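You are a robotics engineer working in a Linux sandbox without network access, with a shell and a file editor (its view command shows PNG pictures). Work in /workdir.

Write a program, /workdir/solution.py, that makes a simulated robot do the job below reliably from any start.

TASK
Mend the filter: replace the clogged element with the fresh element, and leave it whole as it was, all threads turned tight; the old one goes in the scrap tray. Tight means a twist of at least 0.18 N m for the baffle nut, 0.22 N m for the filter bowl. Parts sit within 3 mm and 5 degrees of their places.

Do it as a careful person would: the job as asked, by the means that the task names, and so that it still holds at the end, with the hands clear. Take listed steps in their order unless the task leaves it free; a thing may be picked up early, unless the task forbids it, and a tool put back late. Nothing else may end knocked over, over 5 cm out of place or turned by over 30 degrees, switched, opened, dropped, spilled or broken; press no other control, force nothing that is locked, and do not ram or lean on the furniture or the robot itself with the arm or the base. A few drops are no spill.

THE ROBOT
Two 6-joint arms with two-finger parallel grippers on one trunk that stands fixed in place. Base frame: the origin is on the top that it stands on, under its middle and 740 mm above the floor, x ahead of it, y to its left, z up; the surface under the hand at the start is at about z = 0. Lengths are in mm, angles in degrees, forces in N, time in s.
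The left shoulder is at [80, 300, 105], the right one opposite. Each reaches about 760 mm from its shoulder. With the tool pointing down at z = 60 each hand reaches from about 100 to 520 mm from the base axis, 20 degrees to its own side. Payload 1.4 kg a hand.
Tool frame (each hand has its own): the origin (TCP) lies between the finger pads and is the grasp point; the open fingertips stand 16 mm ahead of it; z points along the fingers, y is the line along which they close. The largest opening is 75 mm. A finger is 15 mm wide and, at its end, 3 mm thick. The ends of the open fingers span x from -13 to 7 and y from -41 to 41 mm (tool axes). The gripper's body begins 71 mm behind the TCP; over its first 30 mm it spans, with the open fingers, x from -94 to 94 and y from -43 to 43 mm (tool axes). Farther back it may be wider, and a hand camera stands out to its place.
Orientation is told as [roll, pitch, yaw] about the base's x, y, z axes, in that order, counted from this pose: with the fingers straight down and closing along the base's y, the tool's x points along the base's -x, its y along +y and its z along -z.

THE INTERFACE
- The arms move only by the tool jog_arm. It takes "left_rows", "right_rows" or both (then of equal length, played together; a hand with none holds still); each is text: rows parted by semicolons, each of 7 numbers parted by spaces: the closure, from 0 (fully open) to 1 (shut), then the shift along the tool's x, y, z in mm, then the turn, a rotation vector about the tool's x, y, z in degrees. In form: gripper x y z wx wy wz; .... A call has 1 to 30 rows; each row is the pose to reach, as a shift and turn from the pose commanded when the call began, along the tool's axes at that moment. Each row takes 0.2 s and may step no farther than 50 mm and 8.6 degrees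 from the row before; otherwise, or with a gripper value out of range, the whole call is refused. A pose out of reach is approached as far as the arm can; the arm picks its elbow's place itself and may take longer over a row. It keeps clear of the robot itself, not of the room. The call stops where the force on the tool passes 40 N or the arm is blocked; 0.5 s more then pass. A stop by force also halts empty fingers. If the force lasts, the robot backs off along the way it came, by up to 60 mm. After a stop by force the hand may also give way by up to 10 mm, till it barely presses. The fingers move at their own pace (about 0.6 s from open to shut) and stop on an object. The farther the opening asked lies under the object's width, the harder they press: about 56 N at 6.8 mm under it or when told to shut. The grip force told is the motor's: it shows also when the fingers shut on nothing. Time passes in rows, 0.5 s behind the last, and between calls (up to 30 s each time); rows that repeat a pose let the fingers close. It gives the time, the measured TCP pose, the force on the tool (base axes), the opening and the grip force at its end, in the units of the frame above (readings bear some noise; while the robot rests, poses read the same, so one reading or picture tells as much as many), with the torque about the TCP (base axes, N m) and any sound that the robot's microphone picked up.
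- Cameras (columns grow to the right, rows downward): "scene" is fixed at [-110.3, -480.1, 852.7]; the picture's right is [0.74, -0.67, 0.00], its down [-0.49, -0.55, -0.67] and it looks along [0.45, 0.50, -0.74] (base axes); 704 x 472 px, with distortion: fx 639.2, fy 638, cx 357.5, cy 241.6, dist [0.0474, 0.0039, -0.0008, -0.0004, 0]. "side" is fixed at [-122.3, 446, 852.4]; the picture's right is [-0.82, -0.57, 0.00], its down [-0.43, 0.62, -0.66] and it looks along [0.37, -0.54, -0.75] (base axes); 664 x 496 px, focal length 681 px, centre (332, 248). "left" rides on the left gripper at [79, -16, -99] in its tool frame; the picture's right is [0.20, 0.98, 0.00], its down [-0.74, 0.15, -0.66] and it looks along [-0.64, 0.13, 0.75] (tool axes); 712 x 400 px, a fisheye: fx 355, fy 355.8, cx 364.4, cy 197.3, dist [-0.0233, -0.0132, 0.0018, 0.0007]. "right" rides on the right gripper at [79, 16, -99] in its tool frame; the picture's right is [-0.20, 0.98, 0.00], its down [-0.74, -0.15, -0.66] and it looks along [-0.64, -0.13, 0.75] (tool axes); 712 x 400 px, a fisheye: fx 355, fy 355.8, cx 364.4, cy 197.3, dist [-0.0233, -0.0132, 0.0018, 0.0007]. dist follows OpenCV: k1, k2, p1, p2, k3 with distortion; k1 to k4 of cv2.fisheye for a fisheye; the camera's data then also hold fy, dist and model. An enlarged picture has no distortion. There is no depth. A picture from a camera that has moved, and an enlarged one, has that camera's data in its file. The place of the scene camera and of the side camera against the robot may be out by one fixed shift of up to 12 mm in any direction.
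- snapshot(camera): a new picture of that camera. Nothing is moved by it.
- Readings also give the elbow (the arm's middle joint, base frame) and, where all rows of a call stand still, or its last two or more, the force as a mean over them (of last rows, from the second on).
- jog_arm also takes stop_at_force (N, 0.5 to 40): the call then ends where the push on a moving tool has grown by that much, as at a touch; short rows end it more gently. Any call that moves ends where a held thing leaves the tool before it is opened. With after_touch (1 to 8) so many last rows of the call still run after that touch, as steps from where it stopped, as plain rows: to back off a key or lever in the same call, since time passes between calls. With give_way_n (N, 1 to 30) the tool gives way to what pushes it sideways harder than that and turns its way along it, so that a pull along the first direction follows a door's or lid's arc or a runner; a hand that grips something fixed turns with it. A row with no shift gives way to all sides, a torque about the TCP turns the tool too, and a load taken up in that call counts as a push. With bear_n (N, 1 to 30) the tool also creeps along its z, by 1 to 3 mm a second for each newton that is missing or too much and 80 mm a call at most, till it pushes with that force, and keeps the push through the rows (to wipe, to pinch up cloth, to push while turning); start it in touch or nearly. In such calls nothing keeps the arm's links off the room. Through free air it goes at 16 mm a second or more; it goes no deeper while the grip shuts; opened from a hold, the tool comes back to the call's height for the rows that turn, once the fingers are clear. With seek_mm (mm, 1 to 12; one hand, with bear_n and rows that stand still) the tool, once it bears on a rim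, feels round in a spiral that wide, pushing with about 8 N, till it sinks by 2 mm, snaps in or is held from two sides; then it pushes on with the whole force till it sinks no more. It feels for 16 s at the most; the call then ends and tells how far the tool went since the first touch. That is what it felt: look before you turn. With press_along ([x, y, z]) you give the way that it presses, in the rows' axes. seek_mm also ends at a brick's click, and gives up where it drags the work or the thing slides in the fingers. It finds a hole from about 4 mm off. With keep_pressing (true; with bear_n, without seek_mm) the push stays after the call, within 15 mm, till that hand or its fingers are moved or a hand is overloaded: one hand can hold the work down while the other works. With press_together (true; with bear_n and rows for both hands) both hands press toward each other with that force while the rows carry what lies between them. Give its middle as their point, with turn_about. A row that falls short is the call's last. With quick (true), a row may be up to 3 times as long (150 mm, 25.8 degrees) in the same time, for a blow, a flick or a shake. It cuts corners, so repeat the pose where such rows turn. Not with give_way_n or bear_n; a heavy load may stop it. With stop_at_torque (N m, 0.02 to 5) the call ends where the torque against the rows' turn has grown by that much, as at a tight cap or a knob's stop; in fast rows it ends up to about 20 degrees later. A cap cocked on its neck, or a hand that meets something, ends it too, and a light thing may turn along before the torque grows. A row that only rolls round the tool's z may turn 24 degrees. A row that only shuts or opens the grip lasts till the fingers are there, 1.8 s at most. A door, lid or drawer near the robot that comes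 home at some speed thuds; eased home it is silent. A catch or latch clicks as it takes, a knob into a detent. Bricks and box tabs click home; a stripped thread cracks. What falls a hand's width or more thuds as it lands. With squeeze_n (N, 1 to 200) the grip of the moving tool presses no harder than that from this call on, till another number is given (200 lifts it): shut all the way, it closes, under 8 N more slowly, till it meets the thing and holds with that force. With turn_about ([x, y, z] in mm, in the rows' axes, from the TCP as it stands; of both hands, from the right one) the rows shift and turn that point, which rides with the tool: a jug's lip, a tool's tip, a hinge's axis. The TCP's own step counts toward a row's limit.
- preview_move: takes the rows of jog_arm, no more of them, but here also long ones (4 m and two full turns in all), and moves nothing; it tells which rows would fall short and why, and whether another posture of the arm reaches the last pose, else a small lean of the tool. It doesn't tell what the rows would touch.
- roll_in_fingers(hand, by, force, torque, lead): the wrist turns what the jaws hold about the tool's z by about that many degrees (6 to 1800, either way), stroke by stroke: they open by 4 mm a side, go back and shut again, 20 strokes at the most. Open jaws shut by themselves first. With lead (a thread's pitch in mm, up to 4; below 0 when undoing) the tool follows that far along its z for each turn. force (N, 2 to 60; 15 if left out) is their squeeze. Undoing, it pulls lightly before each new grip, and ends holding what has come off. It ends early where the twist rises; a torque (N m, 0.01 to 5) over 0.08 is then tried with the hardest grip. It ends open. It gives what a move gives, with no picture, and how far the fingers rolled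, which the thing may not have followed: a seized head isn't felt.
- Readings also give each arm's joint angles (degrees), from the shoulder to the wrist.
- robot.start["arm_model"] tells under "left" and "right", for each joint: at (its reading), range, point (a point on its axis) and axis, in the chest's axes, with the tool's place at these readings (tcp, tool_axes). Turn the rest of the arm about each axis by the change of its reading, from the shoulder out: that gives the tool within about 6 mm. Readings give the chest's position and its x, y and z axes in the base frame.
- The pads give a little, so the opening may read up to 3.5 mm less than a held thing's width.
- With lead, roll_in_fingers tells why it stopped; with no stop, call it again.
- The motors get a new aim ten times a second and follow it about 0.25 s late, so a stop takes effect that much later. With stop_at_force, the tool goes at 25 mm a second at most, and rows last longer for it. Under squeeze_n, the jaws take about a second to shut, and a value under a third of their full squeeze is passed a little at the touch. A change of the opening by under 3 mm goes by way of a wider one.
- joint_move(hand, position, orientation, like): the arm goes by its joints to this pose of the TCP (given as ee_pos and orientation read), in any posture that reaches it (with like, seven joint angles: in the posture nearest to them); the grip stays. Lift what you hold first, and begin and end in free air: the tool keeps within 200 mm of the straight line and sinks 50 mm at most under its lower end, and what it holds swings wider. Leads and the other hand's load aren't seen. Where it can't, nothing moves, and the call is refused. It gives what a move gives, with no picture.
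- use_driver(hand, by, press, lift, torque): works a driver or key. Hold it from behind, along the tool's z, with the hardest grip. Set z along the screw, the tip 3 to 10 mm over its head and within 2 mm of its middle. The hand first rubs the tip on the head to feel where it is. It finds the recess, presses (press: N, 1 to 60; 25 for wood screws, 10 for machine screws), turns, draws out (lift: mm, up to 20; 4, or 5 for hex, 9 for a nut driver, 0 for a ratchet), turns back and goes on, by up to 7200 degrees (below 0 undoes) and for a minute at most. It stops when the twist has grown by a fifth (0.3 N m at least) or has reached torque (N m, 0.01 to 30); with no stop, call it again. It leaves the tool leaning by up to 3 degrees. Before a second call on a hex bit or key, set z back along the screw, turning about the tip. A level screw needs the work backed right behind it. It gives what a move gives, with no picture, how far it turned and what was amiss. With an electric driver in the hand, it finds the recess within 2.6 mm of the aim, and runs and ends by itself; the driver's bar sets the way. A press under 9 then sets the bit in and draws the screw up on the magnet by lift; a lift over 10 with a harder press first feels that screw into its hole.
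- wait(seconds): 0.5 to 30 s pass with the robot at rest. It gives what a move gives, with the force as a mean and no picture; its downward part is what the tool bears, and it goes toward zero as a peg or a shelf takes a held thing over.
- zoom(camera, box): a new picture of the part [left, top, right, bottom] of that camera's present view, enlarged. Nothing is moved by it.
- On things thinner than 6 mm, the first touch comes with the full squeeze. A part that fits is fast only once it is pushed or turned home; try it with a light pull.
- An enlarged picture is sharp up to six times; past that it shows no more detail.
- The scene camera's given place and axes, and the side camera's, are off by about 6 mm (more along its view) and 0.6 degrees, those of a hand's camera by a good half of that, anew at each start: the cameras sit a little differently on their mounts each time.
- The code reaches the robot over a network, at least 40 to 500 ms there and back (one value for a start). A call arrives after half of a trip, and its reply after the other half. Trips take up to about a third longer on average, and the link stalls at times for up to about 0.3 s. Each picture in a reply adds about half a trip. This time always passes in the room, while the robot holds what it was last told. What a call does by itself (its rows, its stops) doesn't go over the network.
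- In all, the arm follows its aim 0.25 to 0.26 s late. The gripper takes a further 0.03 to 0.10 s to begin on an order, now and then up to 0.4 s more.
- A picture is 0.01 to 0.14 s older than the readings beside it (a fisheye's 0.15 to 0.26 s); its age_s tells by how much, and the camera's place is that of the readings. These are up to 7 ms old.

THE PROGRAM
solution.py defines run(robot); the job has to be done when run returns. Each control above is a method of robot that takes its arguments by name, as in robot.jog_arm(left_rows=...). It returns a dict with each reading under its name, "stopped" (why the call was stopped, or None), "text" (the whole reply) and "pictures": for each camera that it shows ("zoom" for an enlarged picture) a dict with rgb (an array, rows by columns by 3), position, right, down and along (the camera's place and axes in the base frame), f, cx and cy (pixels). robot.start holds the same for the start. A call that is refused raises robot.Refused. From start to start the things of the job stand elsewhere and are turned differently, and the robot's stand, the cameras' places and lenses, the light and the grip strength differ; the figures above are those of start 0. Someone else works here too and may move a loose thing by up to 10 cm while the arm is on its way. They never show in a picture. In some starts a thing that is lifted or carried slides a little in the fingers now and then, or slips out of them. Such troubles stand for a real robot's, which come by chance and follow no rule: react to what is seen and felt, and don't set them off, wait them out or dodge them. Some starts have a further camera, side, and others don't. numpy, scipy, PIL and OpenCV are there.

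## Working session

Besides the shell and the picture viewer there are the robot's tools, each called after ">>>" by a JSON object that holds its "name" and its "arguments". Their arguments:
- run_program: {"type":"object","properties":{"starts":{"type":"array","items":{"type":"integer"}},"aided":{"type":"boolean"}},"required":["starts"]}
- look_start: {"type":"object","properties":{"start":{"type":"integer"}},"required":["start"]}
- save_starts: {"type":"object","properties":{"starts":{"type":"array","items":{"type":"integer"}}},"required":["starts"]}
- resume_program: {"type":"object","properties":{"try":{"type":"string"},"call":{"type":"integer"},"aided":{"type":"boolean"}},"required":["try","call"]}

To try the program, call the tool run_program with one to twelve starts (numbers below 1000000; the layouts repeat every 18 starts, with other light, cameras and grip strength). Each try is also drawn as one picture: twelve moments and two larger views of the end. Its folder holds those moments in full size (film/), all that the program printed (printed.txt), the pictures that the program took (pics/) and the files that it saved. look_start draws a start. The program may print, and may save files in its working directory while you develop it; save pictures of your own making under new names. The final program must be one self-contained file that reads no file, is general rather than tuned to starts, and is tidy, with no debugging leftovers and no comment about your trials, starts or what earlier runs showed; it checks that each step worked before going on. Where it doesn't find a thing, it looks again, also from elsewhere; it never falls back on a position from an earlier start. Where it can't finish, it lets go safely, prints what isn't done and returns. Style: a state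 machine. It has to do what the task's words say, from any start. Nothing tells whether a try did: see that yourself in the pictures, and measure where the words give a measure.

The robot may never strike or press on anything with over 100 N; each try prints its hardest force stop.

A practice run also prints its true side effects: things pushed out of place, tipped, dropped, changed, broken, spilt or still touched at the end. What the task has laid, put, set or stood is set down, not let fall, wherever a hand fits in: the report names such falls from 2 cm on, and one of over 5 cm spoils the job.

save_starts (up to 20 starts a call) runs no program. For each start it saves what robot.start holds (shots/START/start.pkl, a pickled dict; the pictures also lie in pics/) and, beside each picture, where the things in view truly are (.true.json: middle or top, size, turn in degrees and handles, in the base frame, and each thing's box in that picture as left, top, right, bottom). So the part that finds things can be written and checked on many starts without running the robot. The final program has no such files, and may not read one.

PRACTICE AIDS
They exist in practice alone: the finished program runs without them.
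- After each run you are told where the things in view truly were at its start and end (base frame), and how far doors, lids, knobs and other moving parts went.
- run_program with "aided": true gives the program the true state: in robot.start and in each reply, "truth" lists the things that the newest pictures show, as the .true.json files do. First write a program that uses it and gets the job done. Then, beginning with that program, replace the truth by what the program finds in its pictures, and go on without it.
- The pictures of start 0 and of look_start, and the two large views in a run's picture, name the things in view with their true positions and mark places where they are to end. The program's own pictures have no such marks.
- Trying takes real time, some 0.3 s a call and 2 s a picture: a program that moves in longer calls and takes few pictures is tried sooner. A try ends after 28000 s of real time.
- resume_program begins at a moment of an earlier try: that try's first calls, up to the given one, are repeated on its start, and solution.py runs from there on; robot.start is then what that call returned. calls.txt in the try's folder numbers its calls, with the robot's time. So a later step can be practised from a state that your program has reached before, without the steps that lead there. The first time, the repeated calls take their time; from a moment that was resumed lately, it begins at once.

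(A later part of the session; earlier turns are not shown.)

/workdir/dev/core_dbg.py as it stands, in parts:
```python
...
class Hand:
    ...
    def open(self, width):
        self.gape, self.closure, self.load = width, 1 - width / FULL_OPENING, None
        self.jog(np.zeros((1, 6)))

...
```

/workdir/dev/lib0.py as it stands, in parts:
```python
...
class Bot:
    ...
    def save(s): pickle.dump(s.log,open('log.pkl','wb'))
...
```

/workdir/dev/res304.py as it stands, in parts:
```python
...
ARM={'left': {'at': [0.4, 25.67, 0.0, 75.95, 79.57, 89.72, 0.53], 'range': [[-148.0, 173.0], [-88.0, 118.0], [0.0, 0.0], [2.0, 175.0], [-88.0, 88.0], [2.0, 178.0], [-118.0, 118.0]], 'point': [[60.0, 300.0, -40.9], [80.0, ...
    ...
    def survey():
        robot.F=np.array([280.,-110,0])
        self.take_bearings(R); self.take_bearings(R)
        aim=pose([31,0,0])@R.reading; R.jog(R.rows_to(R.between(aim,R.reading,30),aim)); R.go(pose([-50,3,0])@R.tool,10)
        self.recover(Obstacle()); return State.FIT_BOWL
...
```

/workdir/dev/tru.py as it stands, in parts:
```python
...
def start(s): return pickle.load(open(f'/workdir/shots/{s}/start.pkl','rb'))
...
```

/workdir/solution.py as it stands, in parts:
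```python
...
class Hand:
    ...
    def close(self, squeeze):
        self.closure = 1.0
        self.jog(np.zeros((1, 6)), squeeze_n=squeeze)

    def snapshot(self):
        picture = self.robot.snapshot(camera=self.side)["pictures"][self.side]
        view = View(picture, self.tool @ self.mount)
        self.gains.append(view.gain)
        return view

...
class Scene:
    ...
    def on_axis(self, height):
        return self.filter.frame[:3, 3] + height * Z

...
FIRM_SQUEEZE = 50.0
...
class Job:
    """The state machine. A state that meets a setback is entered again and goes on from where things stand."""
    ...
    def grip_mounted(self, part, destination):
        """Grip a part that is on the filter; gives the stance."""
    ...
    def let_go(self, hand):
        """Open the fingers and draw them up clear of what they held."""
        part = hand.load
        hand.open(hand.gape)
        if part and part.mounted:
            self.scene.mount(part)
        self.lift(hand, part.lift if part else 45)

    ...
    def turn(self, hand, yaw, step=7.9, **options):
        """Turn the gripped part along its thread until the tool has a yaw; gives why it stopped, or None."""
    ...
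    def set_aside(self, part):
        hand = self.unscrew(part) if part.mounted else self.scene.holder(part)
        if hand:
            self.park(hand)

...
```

```bash
cd /workdir/dev; cut -c1-400 res304.py | head -40; echo ----; cut -c1-300 mk304.py; echo ----; cut -c1-300 peek.py; echo ---; cut -c1-260 trace.py; cat build.sh
```

```text
STATE={'right': {'mount': [[-0.20263869233754744, -0.7396601257041571, -0.641747971411705, 85.9554385867608], [0.9792532750685858, -0.15357040904830097, -0.13220874680665368, 20.795341671106144], [-0.0007639601934143895, -0.6552244103420197, 0.7554339074047279, -104.49899664299548], [0.0, 0.0, 0.0, 1.0]], 'gain': [0.9461044641792496, 0.8985155502467824, 0.8568892612750223]}, 'left': {'mount': [[0.
ARM={'left': {'at': [0.4, 25.67, 0.0, 75.95, 79.57, 89.72, 0.53], 'range': [[-148.0, 173.0], [-88.0, 118.0], [0.0, 0.0], [2.0, 175.0], [-88.0, 88.0], [2.0, 178.0], [-118.0, 118.0]], 'point': [[60.0, 300.0, -40.9], [80.0, 299.8, 0.0], [80.0, 299.8, 0.0], [194.3, 299.0, 238.0], [446.4, 297.3, 247.4], [484.4, 297.1, 172.6], [444.1, 297.2, 138.1]], 'axis': [[0.0, 0.0, -1.0], [0.0069, 1.0, 0.0], [0.0, 
_init=Job.__init__
def _resumed(self,robot):
    st=dict(robot.start); st['pictures']={c:robot.robot.snapshot(camera=c)['pictures'][c] for c in('left','right','scene','side')}; st['arm_model']=ARM; robot.start=st
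    _init(self,robot); S=self.scene
    for h in self.hands: h.mount=np.array(STATE[h.side]['mount']); h.gains=[np.array(STATE[h.side]['gain'])]*3
    S.filter.frame=upright([280,-110,0]); S.tray.frame=upright([290,110,0]); S.leaflet.frame=upright([591,-10,0],-17)
    S.mount(S.fresh); S.mount(S.nut); S.clogged.mounted=S.bowl.mounted=False; S.clogged.frame=upright([294,117,4])
    R=self.hands[0]; R.closure=1.0; R.load=S.bowl; R.hold=S.bowl.hold(0); R.locate()
    def survey():
        robot.F=np.array([280.,-110,0])
        self.take_bearings(R); self.take_bearings(R)
        aim=pose([31,0,0])@R.reading; R.jog(R.rows_to(R.between(aim,R.reading,30),aim)); R.go(pose([-50,3,0])@R.tool,10)
        self.recover(Obstacle()); return State.FIT_BOWL
    self.states[State.SURVEY]=survey
Job.__init__=_resumed
----
from t64 import *
import os
d='046_start304'; out={}
S,h,m0,g=setup(d,'right',['009_zoom','012_zoom','016_zoom'],['018_right','022_right','025_right']); out['right']=dict(mount=h.mount.tolist(),gain=g.tolist())
names=sorted(os.path.basename(f)[:-4] for f in glob.glob(f'/workdir/runs/{d}/pics/*.png')); i=[k for k,n in enumerate(names) if n.endswith('_left')][1]; print(names[i-3:i+3])
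S,h,m0,g=setup(d,'left',names[i-3:i],names[i:i+3]); out['left']=dict(mount=h.mount.tolist(),gain=g.tolist()); print(h.mount[:3,3])
open('res304.py','w').write('''

STATE=%r
ARM=%r
_init=Job.__init__
def _resumed(self,robot):
    st=dict(robot.start); st['pictures']={c:robot.robot.snapshot(camera=c)['pictures'][c] for c in('left','right','scene','side')}; st['arm_model']=ARM; robot.start=st
    _init(self,robot); S=self.scene
    for h in self.hands: h.mount=np.array(STATE[h.side]['mount']); h.gains=[np.array(STATE[h.side]['gain'])]*3
    S.filter.frame=upright([280,-110,0]); S.tray.frame=upright([290,110,0]); S.leaflet.frame=upright([591,-10,0],-17)
    S.mount(S.fresh); S.mount(S.nut); S.clogged.mounted=S.bowl.mounted=False; S.clogged.frame=upright([294,117,4])
    R=self.hands[0]; R.closure=1.0; R.load=S.bowl; R.hold=S.bowl.hold(0); R.locate()
    def survey():
        robot.F=np.array([280.,-110,0])
        self.take_bearings(R); self.take_bearings(R)
        aim=pose([31,0,0])@R.reading; R.jog(R.rows_to(R.between(aim,R.reading,30),aim)); R.go(pose([-50,3,0])@R.tool,10)
        self.recover(Obstacle()); return State.FIT_BOWL
    self.states[State.SURVEY]=survey
Job.__init__=_resumed
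'''%(out,start(0)['arm_model']))
----


def run(robot):
    s=robot.start
    print(s['text'][:1500]); print(s.get('stopped'))
    for c in('right','scene','side'):
        r=robot.snapshot(camera=c)
        for t in r.get('truth',[]):
            if t['name'] in('filter bowl','baffle nut'): print(c,t)
    robot.zoom(camera='side',box=[250,80,500,270]); robot.zoom(camera='scene',box=[250,100,520,280])
---


# ---- development only
import pickle, time, traceback
np.set_printoptions(suppress=True, precision=1, linewidth=220)
def say(*a):
    with open('log.txt','a') as f: print(*a,file=f)
_print=print
class Spy:
    """records pictures and the truth"""
    def __init__(s,robot):
        s.robot=robot; s.start=robot.start; s.Refused=robot.Refused; s.last=robot.start; s.shots=[]; s.n=0; s.truth={}; s.note(robot.start); s.job=None; s.prof={}; s.t0=time.time(); s.stack=[]
    def note(s,r):
        for t in r.get('truth',[]):
            if 'centre' in t: s.truth[t['name']]=t
    def __getattr__(s,name):
        def call(**kw):
            t=time.time(); r=getattr(s.robot,name)(**kw); s.n+=1; s.note(r); k=(name,any(h.load is not None for h in s.job.hands),s.stack[0][:5] if s.stack else ''); s.prof[k]=s.prof.get(k,0)+np.array([1,time.time()-t,r.get('clock',s.last['clock'])-s.last['clo
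            if 'right_ee_pos' in r: s.last=r
            if name in('snapshot','zoom'):
                p=dict(r['pictures']['zoom' if name=='zoom' else kw['camera']]); p['png']=cv2.imencode('.png',p.pop('rgb'))[1]; J=s.job
                s.shots.append(dict(n=s.n,cam=kw['camera'],pic=p,stack=list(s.stack),truth=dict(s.truth),hands={h.side:dict(tool=h.tool,mount=h.mount,errors=h.errors.copy(),spread=h.spread.copy(),reading=h.reading,opening=h.opening,hold=h.hold,load=h.load and 
            elif name=='preview_move':
                if 'fall short' in r['text']: say('     pv',s.n,r['text'].split('(')[1][:150])
            elif r.get('stopped'): say('     !',s.n,r['stopped'][:110])
            extra=[l for l in r.get('text','').split('\n') if 'sound' in l or 'hear' in l or ('out of reach' in l and name=='jog_arm')]
            if extra: say('     sound',s.n,[l[-110:] for l in extra])
            return r
        return call
    def save(s): pickle.dump(dict(shots=s.shots),open('log.pkl','wb'))
def run(robot):
    spy=Spy(robot); J=spy.job=Job(spy); S=J.scene; t0=time.process_time()
    def rel(name):
        t=spy.truth.get(name); F=spy.F
        return None if t is None or F is None else '%s t%s'%(np.array(t['centre'],float)-F,t.get('tilt'))
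    spy.F=np.array([*spy.truth['filter bowl']['centre'][:2],0.]) if 'filter bowl' in spy.truth else None
    def mine(t):
        return None if t.frame is None or S.filter.frame is None else '%s t%.0f'%(apply(t.frame,[getattr(t,'height',0)/2*Z])[0]-S.on_axis(0),slant(t.frame))
    def hs(h):
        p=h.tool[:3,3]-(S.on_axis(0) if S.filter.frame is not None else 0)
        return '%s%s y%.0f l%.0f w%.1f F%s Mz%.2f'%(h.side[0].upper(),p,wrapped(yaw_of(h.tool)),180-slant(h.tool),h.opening,np.array(spy.last[h.side+'_ft_force']).round().astype(int),h.twist)
    def brief(v):
        if isinstance(v,Thing): return v.name.split()[v.name[:2] in('fi','ba','sc') and ' ' in v.name]
        if isinstance(v,(bool,np.bool_,str)): return str(v)[:30]
        if isinstance(v,(int,float)): return '%.1f'%v
        if isinstance(v,Fit): return 'q%.2f n%d'%(v.quality,v.count)
        return ''
    fits=[]; fe=fit_edges
    def fit(*a,**k):
        f=fe(*a,**k); fits.append(f); return f
    globals()['fit_edges']=fit
    def wrap(o,name):
        f=getattr(o,name)
        def g(*a,**k):
            spy.stack.append(name); h=next((x for x in a if isinstance(x,Hand)),o if isinstance(o,Hand) else None); th=next((x for x in a if isinstance(x,Thing)),h and h.load); before=h and h.tool; hold=h and h.hold; del fits[:]; out='!'
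            try:
                out=f(*a,**k); return out
            finally:
                spy.stack.pop(); line=[spy.n,'%.0fs'%spy.last['clock'],name,brief(th),brief(out)]
                if name=='approach' and out!='!': line+=[out.hand.side,'tilt %.0f aside %.0f merit %.0f rank %d'%(tilt_of(out.hold),wrapped(bearing(out.frame[:3,0])-out.hand.azimuth(out.frame[:3,3])),out.merit,[x is out for x in a[0]].index(True))]
                if name=='find_fingers': line+=[h.mount[:3,3]]
                elif h: line+=[hs(h)]
                if name=='correct': line+=['d',difference(h.tool,before)]
                if name in('gauge','grip') and h.load: line+=['hold',h.hold[:3,3],'%.0f %.0f'%tuple(np.degrees(h.hold[:2,2]))]
                if name in('correct','gauge','look_at','spot') and fits: line+=[brief(fits[-1])]
                if name in('gauge','look_at','spot') and th: line+=['me',mine(th),'true',rel(th.name)]
                if name=='turn' and th: line+=['b%.0f g%.0f'%(th.backed_off,spy.last[h.side+'_gripper_force'])]
                say(*line)
        setattr(o,name,g)
    for n in 'approach look_at find grip lift lower turn comes_up tighten let_go'.split(): wrap(J,n)
    for n in 'correct gauge spot'.split(): wrap(S,n)
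    for h in J.hands: wrap(h,'find_fingers')
    mv=J.move
    def move(h,tools,**k):
        try: mv(h,tools,**k)
        finally:
            d=difference(h.tool,tools[-1])
            if np.abs(d[:3]).max()>7 or np.abs(d[3:]).max()>4: say('     miss',spy.n,spy.stack[-1],d,[k for k in spy.last if k[:4] not in('left','righ','ches') and k not in('clock','text','stopped','truth','pictures')])
    J.move=move
    for k,f in list(J.states.items()):
        def w(k=k,f=f):
            say('==',k.name,spy.n,'cpu %.0f'%(time.process_time()-t0)); spy.stack=[k.name]
            try: return f()
            except (Setback,spy.Refused) as e: say('SETBACK',spy.n,e); raise
        J.states[k]=w
    try: J.run()
    except Exception: say(traceback.format_exc()); _print('CRASH')
    finally: say('END',spy.n,spy.last['clock'],time.ctime(spy.t0),time.ctime()); spy.save()
#!/bin/bash
# build.sh [tail files...]: core + optional development tails -> solution.py
cd /workdir/dev
cat src/*.py "$@" > ../solution.py; cp ../solution.py core_dbg.py; cat src/*.py > core.py
python3 -c "import ast;ast.parse(open('/workdir/solution.py').read())"
```

```bash
cd /workdir/dev; ls src; grep -n "robot.start" src/*.py; sed -n '/^class Hand/,/def within_reach/p' src/0*.py | head -120; sed -n '/^class Scene/,/def holder/p' src/0*.py | head -70
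```

```text
01_geometry.py
02_vision.py
03_things.py
04_arm.py
05_scene.py
06_job.py
src/04_arm.py:95:        start = robot.start
src/06_job.py:68:            scene.find_leaflet(map(fixed_view, self.robot.start["pictures"].values()), pose(510 * X), 210, 12)
src/06_job.py:297:        for camera in self.robot.start["pictures"].keys() - {"left", "right"}:
class Hand:
    """One arm with its gripper and camera, moved in true poses.

    Its errors are an offset for each joint, a shift of its base, and some play that changes as
    it moves. They are kept in a Kalman filter, which is fed with pictures of the air filter.
    """

    def __init__(self, robot, side):
        start = robot.start
        self.robot, self.side = robot, side
        self.chain = Chain(start["arm_model"][side], pose(start["chest position"], np.array(start["chest axes"]).T))
        self.errors, self.spread = np.zeros(15), ERROR_SPREAD.copy()
        self.angles = self.chain.home
        self.closure = 0.0
        self.gape = FULL_OPENING  # how wide the fingers were opened last
        self.pressed_to = np.inf  # the height that was commanded last, if the tool bears on something above it
        self.load = None   # the part in the fingers
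        self.hold = None   # the tool's pose in that part's frame
        self.read(start)
        self.mount = np.linalg.inv(self.reading) @ camera_frame(start["pictures"][side])
        self.lens = View(start["pictures"][side], np.eye(4), np.ones(3))
        self.gains = []    # the white balances of its wide views
        inward = -np.sign(self.chain.base[1])
        self.rest = tool_pose(self.chain.base + 200 * heading(-45 * inward) + 145 * Z, -45 * inward)
        self.lookouts = [tool_pose(self.chain.base + 200 * heading(5 * inward) + 145 * Z, yaw * inward)
                         for yaw in (100, 60, 15)]

    def read(self, reply):
        axes = Rotation.from_euler("xyz", reply[self.side + "_orientation"], degrees=True).as_matrix()
        self.reading = pose(reply[self.side + "_ee_pos"], axes @ FINGERS_DOWN)
        self.opening = reply[self.side + "_gripper_width"]
        self.twist = reply[self.side + "_moment"][2]
        angles = self.chain.inverse(self.reading[None])[0][0]
        kept = np.exp(-np.linalg.norm(angles - self.angles) / 40)
        self.errors[PLAY] *= kept
        self.spread[PLAY] *= kept
        self.spread[:, PLAY] *= kept
        self.spread[PLAY, PLAY] += (1 - kept ** 2) * ERROR_SPREAD[PLAY, PLAY]
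        self.angles = angles
        self.locate()

    def locate(self):
        tools, _, jacobians = self.chain.forward(self.angles[None] + self.errors[:6])
        self.tool = pose(tools[0, :3, 3] + self.errors[6:9] + self.errors[9:12],
                         rotation(self.errors[12:]) @ tools[0, :3, :3])
        self.sensitivity = np.c_[jacobians[0], np.eye(6)[:, :3], np.eye(6)]
        if self.load:
            self.load.frame = self.tool @ np.linalg.inv(self.hold)

    def tool_spread(self):
        return self.sensitivity @ self.spread @ self.sensitivity.T

    def learn(self, fit):
        """Take in a fit in which a fixed thing seemed displaced about the TCP: in truth the tool is."""
        before = self.tool_spread()
        gain = self.spread @ self.sensitivity.T @ np.linalg.inv(before)
        seen = np.linalg.inv(displacement(fit.change, self.tool[:3, 3])) @ self.tool
        self.spread -= gain @ (before - fit.spread) @ gain.T
        for _ in range(2):
            self.errors += gain @ difference(seen, self.tool)
            self.locate()

    def find_fingers(self, views):
        """Tell from the fingers' outline in some views where the camera really sits on the hand."""
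        edges, fits = finger_edges(self.opening), []
        for view in views:
            tool = view.frame @ np.linalg.inv(self.mount)
            shifts = grid(span(15, 1), span(15, 1), span(20, 4)) @ view.frame[:3, :3].T
            shift = shifts[contrasts(view, moved_edges(tool, edges), pose(shifts), 1.0).argmax()]
            fit = fit_edges(view, lambda frame: moved_edges(frame, edges), tool, spread_of(5, 5, 5, 0.35, 0.35, 0.35),
                            view.eye, np.r_[shift, 0, 0, 0])
            if fit.quality > 0.65:
                fits.append(difference(np.linalg.inv(fit.frame) @ view.frame, self.mount))
        if fits:
            self.mount = displacement(np.median(fits, 0), self.mount[:3, 3]) @ self.mount
        return bool(fits)

    def take(self, part, frame):
        """Note that the fingers hold a part that has this pose."""
        hold = np.linalg.inv(frame) @ self.tool
        self.load, self.hold = part, upright(0 * Z, -yaw_of(hold)) @ hold
        self.locate()

    def finger_distance(self, points):
        return finger_distance(local(self.tool, points), self.opening)

    def solve(self, tools):
        """The joint readings at which the tool truly has these poses, and how far they are from the joints' ends."""
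        plain = pose(tools[:, :3, 3] - self.errors[6:9] - self.errors[9:12],
                     rotation(-self.errors[12:]) @ tools[:, :3, :3])
        angles, reached = self.chain.inverse(plain)
        angles = angles - self.errors[:6]
        margin = np.minimum(angles - self.chain.limits[:, 0], self.chain.limits[:, 1] - angles)
        return angles, np.where(reached, (margin - [5, 5, 20, 2.5, 5, 5]).min(1), -100)

    def joints_at(self, tools):
        angles, slack = self.solve(tools)
        return self.chain.forward(angles + self.errors[:6])[1] + self.errors[6:9], slack

    def azimuth(self, point):
        return bearing(point - self.chain.base)

    def yaw_at(self, tools):
        """The yaw of tool poses, counted on from the way that the arm points."""
        swing = self.azimuth(tools[..., :3, 3])
        return swing + wrapped(yaw_of(tools) - swing)

    @property
    def yaw(self):
        return self.yaw_at(self.tool)

    def within_reach(self, tool, spare=0.0):
class Scene:
    """What is known of the things on the table; finds them in views and finds ways between them."""

    def __init__(self, hands):
        self.hands = hands
        self.filter, self.tray = make_filter(), make_tray()
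        self.bowl, self.nut = make_bowl(), make_nut()
        self.clogged = make_element("clogged element", "brown", DARK, mounted=True)
        self.fresh = make_element("fresh element", "white", WHITE, mounted=False)
        self.leaflet = Thing("leaflet", [board_distance], leaflet_edges)
        self.ruled_out = defaultdict(list)  # places where a close look did not show a thing
        self.parts = [self.bowl, self.nut, self.clogged, self.fresh]
        self.things = [self.filter, self.tray, self.leaflet, *self.parts,
                       Thing("mast", [cylinder(48, 0, 90), cylinder(28, 0, 800)], frame=pose())]
        self.things += [Thing("shoulder", [cylinder(45, 0, 140), block(38, 102, 0, 6)], frame=pose(hand.chain.base))
                        for hand in hands]

    def distance(self, points, without=()):
        return np.minimum.reduce([thing.distance(points) for thing in self.things
                                  if thing.frame is not None and thing not in without])

    def assembly(self):
        return [self.filter] + [part for part in self.parts if part.mounted]

    def on_axis(self, height):
        return self.filter.frame[:3, 3] + height * Z

    def tray_floor(self):
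        return self.tray.frame[:3, 3] * [1, 1, 0] + 4 * Z

    def holder(self, part):
```

```bash
cd /workdir/dev; cp ../solution.py solution_050.py
{ echo; echo; grep '^ARM=' res304.py; cat <<'E'
# ---- practice only: resumed at the end of a finished try, measures the twist needed to undo each thread
class Proxy:
    def __init__(s,robot):
        s.robot=robot; s.Refused=robot.Refused; s.start=dict(robot.start,arm_model=ARM,pictures={})
        for c in('left','right','scene','side'):
            try: s.start['pictures'][c]=robot.snapshot(camera=c)['pictures'][c]
            except robot.Refused: pass
    def __getattr__(s,n): return getattr(s.robot,n)
def breakaway(J,part):
    S=J.scene; _,hand,_,hold=J.grip_mounted(part,S.on_axis(part.seat)); hand.close(FIRM_SQUEEZE); tw=[]
    for _ in range(26):
        J.turn(hand,hand.yaw+3.0,hold=3); tw.append(-hand.twist)
    free=np.median(tw[-6:]); peak=np.convolve(tw,[.5,.5],'valid').max()
    print('UNDO',part.name,'peak %.2f free %.2f net %.2f |'%(peak,free,peak-free),' '.join('%.0f'%(100*t) for t in tw)); J.let_go(hand)
def run(robot):
    J=Job(Proxy(robot)); S=J.scene; S.fresh.mounted=True; S.clogged.mounted=False
    J.survey(); breakaway(J,S.bowl); J.set_aside(S.bowl); breakaway(J,S.nut)
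E
} > after.py; ./build.sh after.py; for s in 312 313 314 315 316 317 318 319 320 321 322 323; do echo $s $(tail -1 ../runs/050_start$s/calls.txt); done
```

```text
312 429 761.5 s jog_arm
313 413 725.8 s jog_arm
314 414 727.3 s jog_arm
315 421 711.4 s jog_arm
316 430 754.9 s jog_arm
317 417 881.9 s jog_arm
318 427 777.1 s jog_arm
319 427 806.1 s jog_arm
320 418 722.7 s jog_arm
321 425 783.2 s jog_arm
322 420 710.5 s jog_arm
323 460 769.4 s jog_arm
```

>>> {"name": "resume_program", "arguments": {"try": "050_start323", "call": 460, "aided": false}}

```text
start 323: the program ran to its end; ended at 1046 s after 187 calls; force stops 0; side effects: none; picture: runs/051_start323/film.png
truly, at the start (base frame, mm): fresh element middle [137.0, -254.0, 20.0], turned -75.0 degrees; baffle nut middle [280.0, -60.0, 99.0], turned -90.0 degrees; filter bowl middle [280.0, -60.0, 99.0], turned -90.0 degrees; clogged element middle [280.0, -60.0, 70.0], turned -90.0 degrees; scrap tray top [290.0, 160.0, 4.0], turned -90.0 degrees; scrap tray middle [290.0, 160.0, 13.0], turned -90.0 degrees; leaflet middle [606.0, -99.0, 133.0], turned -96.0 degrees
truly, at the end (base frame, mm): fresh element middle [279.0, -60.0, 70.0], turned -116.0 degrees; baffle nut middle [280.0, -60.0, 99.0], turned 12.0 degrees; filter bowl middle [283.0, -248.0, 49.0], turned -39.0 degrees; clogged element middle [289.0, 162.0, 24.0], turned -64.0 degrees; scrap tray top [290.0, 160.0, 4.0], turned -90.0 degrees; scrap tray middle [290.0, 160.0, 13.0], turned -90.0 degrees; leaflet middle [606.0, -99.0, 133.0], turned -96.0 degrees
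UNDO filter bowl peak 0.38 free 0.04 net 0.34 | 25 31 38 38 34 26 24 23 8 14 10 5 5 9 5 14 5 8 8 11 3 1 6 1 5 8
UNDO baffle nut peak 0.31 free 0.05 net 0.26 | 27 33 28 19 19 27 15 12 9 12 10 8 1 4 6 5 7 4 4 5 4 2 5 5 5 5
```

```bash
cd /workdir/dev; ./build.sh; md5sum ../solution.py solution_050.py ../runs/050_start3{12,23}/solution.py; ls ../runs | tail -4
grep -nE "open\(|truth|pickle|import |aided|TODO|debug" ../solution.py; grep -n "print(" ../solution.py; sed -n 1,40p ../solution.py
```

```text
54dcdfbaf559f54ffd6ad6f84bfd7fe4  ../solution.py
54dcdfbaf559f54ffd6ad6f84bfd7fe4  solution_050.py
54dcdfbaf559f54ffd6ad6f84bfd7fe4  ../runs/050_start312/solution.py
54dcdfbaf559f54ffd6ad6f84bfd7fe4  ../runs/050_start323/solution.py
050_start321
050_start322
050_start323
051_start323
8:import re
9:from collections import Counter, defaultdict, namedtuple
10:from dataclasses import dataclass
11:from enum import Enum
12:from functools import partial
13:from itertools import combinations, product
15:import cv2
16:import numpy as np
17:from scipy.ndimage import map_coordinates, maximum_filter
18:from scipy.spatial.transform import Rotation
746:        """Take in a fit in which a fixed thing seemed displaced about the TCP: in truth the tool is."""
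892:    def open(self, width):
1488:                    hand.open(opening)
1722:        hand.open(hand.gape)
1808:        hand.open(part.opening)
1338:                print(f"Setback in '{state.value}': {setback}")
1341:        print("Not done: " + "; ".join(left) if left else "The filter is mended.")
1424:                print(f"Setback in withdrawing: {setback}")
"""Replace the clogged element of an air filter with the fresh one.

Bowl and baffle nut are unscrewed and set aside, the clogged element goes in the scrap tray,
the fresh one onto the stem, and nut and bowl are screwed back on to a measured torque.
The joint readings are too coarse for this, so each hand learns its own errors from pictures
of the filter. Lengths are in mm, angles in degrees, and poses are 4 x 4 matrices.
"""
import re
from collections import Counter, defaultdict, namedtuple
from dataclasses import dataclass
from enum import Enum
from functools import partial
from itertools import combinations, product

import cv2
import numpy as np
from scipy.ndimage import map_coordinates, maximum_filter
from scipy.spatial.transform import Rotation

X, Y, Z = np.eye(3)
FINGERS_DOWN = np.diag([-1.0, 1.0, -1.0])
FULL_OPENING = 75.0
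FINGERTIP = 16.0
PAD = 10.0  # how far ahead of the TCP the pads bear


class Setback(Exception):
    """A step did not work; it may work when tried again."""


class NoWay(Setback):
    """No hand can get to where it is needed."""


class Obstacle(Setback):
    """A hand has met something where nothing was thought to be."""


# ---------------------------------------------------------------- geometry
```

```bash
cd /workdir; ls runs/050_start312/film; python3 - <<'E'
from PIL import Image, ImageDraw
W,H=480,300
m=Image.new('RGB',(4*W,3*H))
for i,s in enumerate(range(312,324)):
    im=Image.open(f'runs/050_start{s}/film.png').convert('RGB')
    c=im.crop((0,600,640,1000)).resize((W,H),Image.LANCZOS)
    ImageDraw.Draw(c).text((20,4),str(s),fill=(255,255,0))
    m.paste(c,(i%4*W,i//4*H))
m.save('pics/ends_050.png')
E
```

```text
00_0s.png
01_39s.png
02_62s.png
03_101s.png
04_131s.png
05_191s.png
06_238s.png
07_334s.png
08_413s.png
09_579s.png
10_679s.png
11_762s.png
```

View /workdir/pics/ends_050.png

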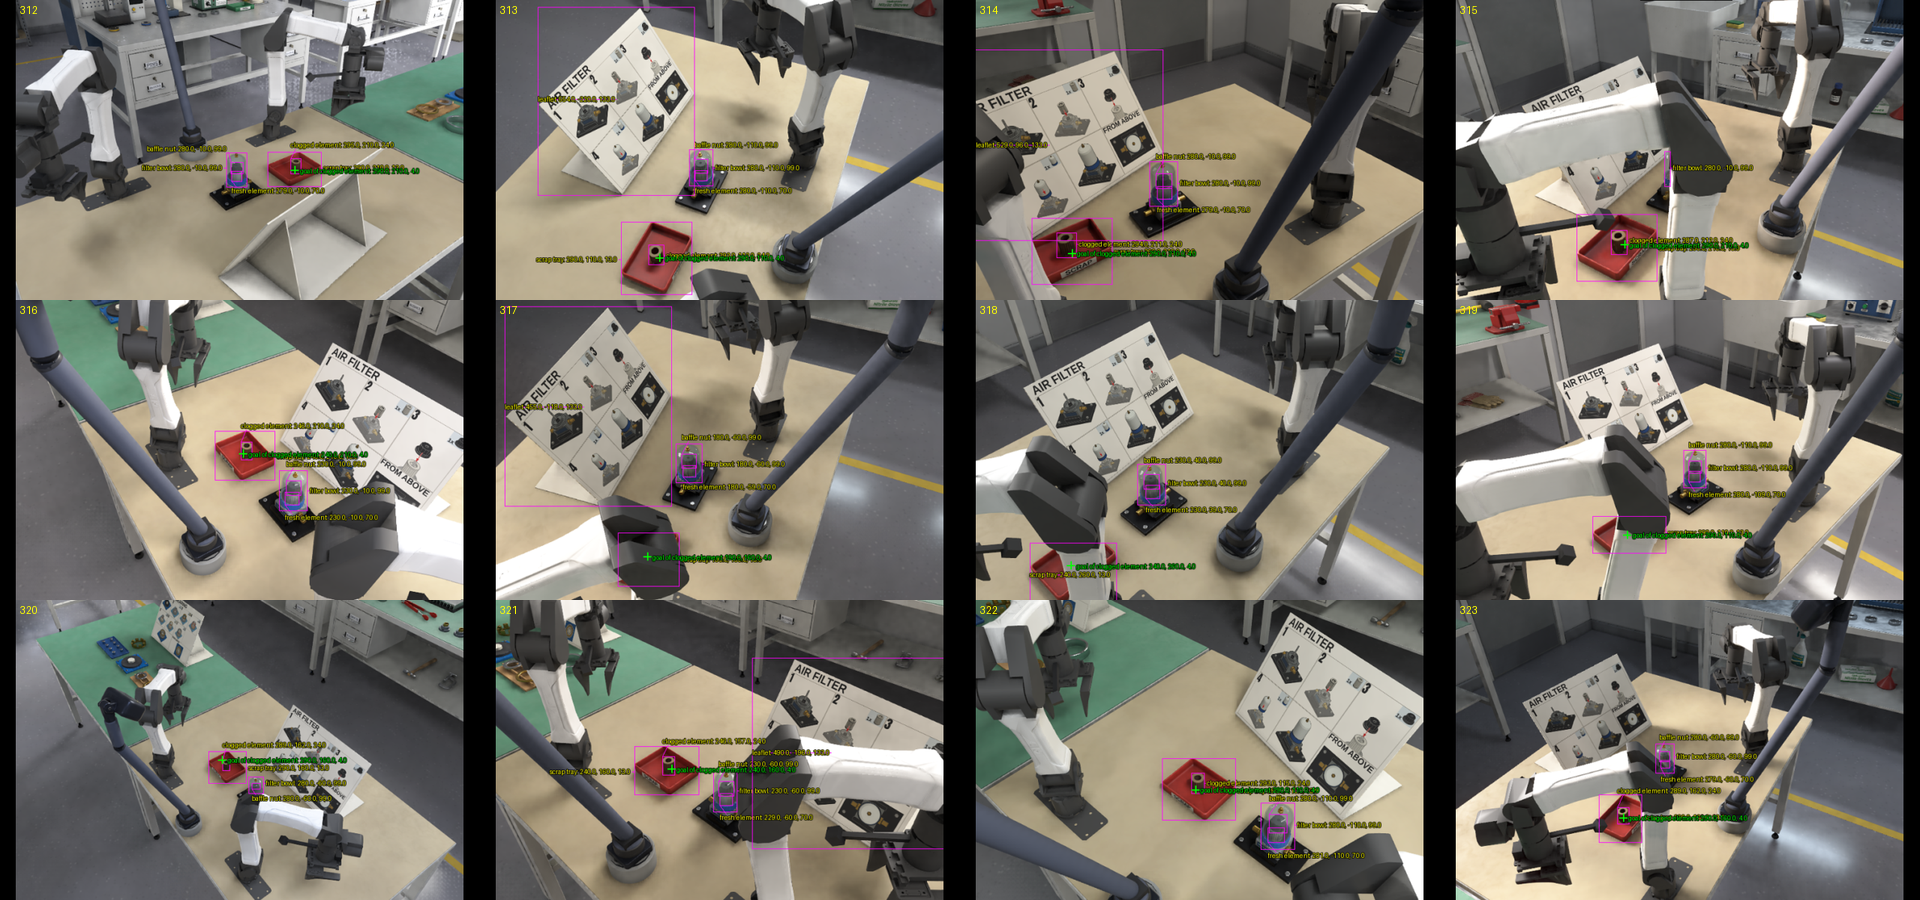

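```bash
cd /workdir/dev; diff <(sed -n '/def screw_on/,/^def run/p' src_037/06_job.py) <(sed -n '/def screw_on/,/^def run/p' src/06_job.py) && echo "tightening code same as in run 038"; ./build.sh after.py
```

```text
tightening code same as in run 038
```

>>> {"name": "resume_program", "arguments": {"try": "050_start314", "call": 414, "aided": false}}

```text
start 314: the program ran to its end; ended at 991 s after 181 calls; force stops 0; side effects: none; picture: runs/052_start314/film.png
truly, at the start (base frame, mm): fresh element middle [224.0, -116.0, 20.0], turned 2.0 degrees; baffle nut middle [280.0, -10.0, 99.0], turned -90.0 degrees; filter bowl middle [280.0, -10.0, 99.0], turned -90.0 degrees; clogged element middle [280.0, -10.0, 70.0], turned -90.0 degrees; scrap tray top [290.0, 210.0, 4.0], turned -90.0 degrees; scrap tray middle [290.0, 210.0, 13.0], turned -90.0 degrees; leaflet middle [529.0, 96.0, 133.0], turned -72.0 degrees
truly, at the end (base frame, mm): fresh element middle [279.0, -10.0, 70.0], turned 6.0 degrees; baffle nut middle [280.0, -10.0, 99.0], turned 102.0 degrees; filter bowl middle [151.0, 105.0, 49.0], turned -105.0 degrees; clogged element middle [294.0, 211.0, 24.0], turned -58.0 degrees; scrap tray top [290.0, 210.0, 4.0], turned -90.0 degrees; scrap tray middle [290.0, 210.0, 13.0], turned -90.0 degrees; leaflet middle [529.0, 96.0, 133.0], turned -72.0 degrees
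UNDO filter bowl peak 0.41 free 0.07 net 0.34 | 42 41 35 33 36 24 15 16 9 9 1 3 9 4 7 5 5 8 6 9 9 10 4 9 2 6
UNDO baffle nut peak 0.35 free 0.05 net 0.30 | 33 38 27 27 23 18 13 7 7 10 11 9 3 4 5 5 2 2 5 4 4 4 6 -0 6 6
```

>>> {"name": "resume_program", "arguments": {"try": "050_start318", "call": 427, "aided": false}}

```text
start 318: the program ran to its end; ended at 1077 s after 191 calls; force stops 0; side effects: none; picture: runs/053_start318/film.png
truly, at the start (base frame, mm): fresh element middle [168.0, -110.0, 20.0], turned 66.0 degrees; baffle nut middle [230.0, 40.0, 99.0], turned -90.0 degrees; filter bowl middle [230.0, 40.0, 99.0], turned -90.0 degrees; clogged element middle [230.0, 40.0, 70.0], turned -90.0 degrees; scrap tray top [240.0, 260.0, 4.0], turned -90.0 degrees; scrap tray middle [240.0, 260.0, 13.0], turned -90.0 degrees; leaflet middle [492.0, -83.0, 133.0], turned -84.0 degrees
truly, at the end (base frame, mm): fresh element middle [230.0, 39.0, 70.0], turned 70.0 degrees; baffle nut middle [230.0, 40.0, 99.0], turned 87.0 degrees; filter bowl middle [220.0, -151.0, 49.0], turned 124.0 degrees; clogged element middle [244.0, 260.0, 24.0], turned -45.0 degrees; scrap tray top [240.0, 260.0, 4.0], turned -90.0 degrees; scrap tray middle [240.0, 260.0, 13.0], turned -90.0 degrees; leaflet middle [492.0, -83.0, 133.0], turned -84.0 degrees
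UNDO filter bowl peak 0.37 free 0.06 net 0.31 | 26 31 39 35 26 23 14 14 6 4 7 4 7 6 11 4 8 3 5 7 5 4 6 6 6 6
UNDO baffle nut peak 0.41 free 0.07 net 0.34 | 33 42 39 23 22 26 19 9 10 5 7 7 8 3 8 6 5 4 6 6 6 11 6 5 8 8
```

```bash
cd /workdir/dev; ./build.sh; md5sum ../solution.py ../runs/050_start312/solution.py; tail -4 ../solution.py
```

```text
54dcdfbaf559f54ffd6ad6f84bfd7fe4  ../solution.py
54dcdfbaf559f54ffd6ad6f84bfd7fe4  ../runs/050_start312/solution.py


def run(robot):
    Job(robot).run()
```

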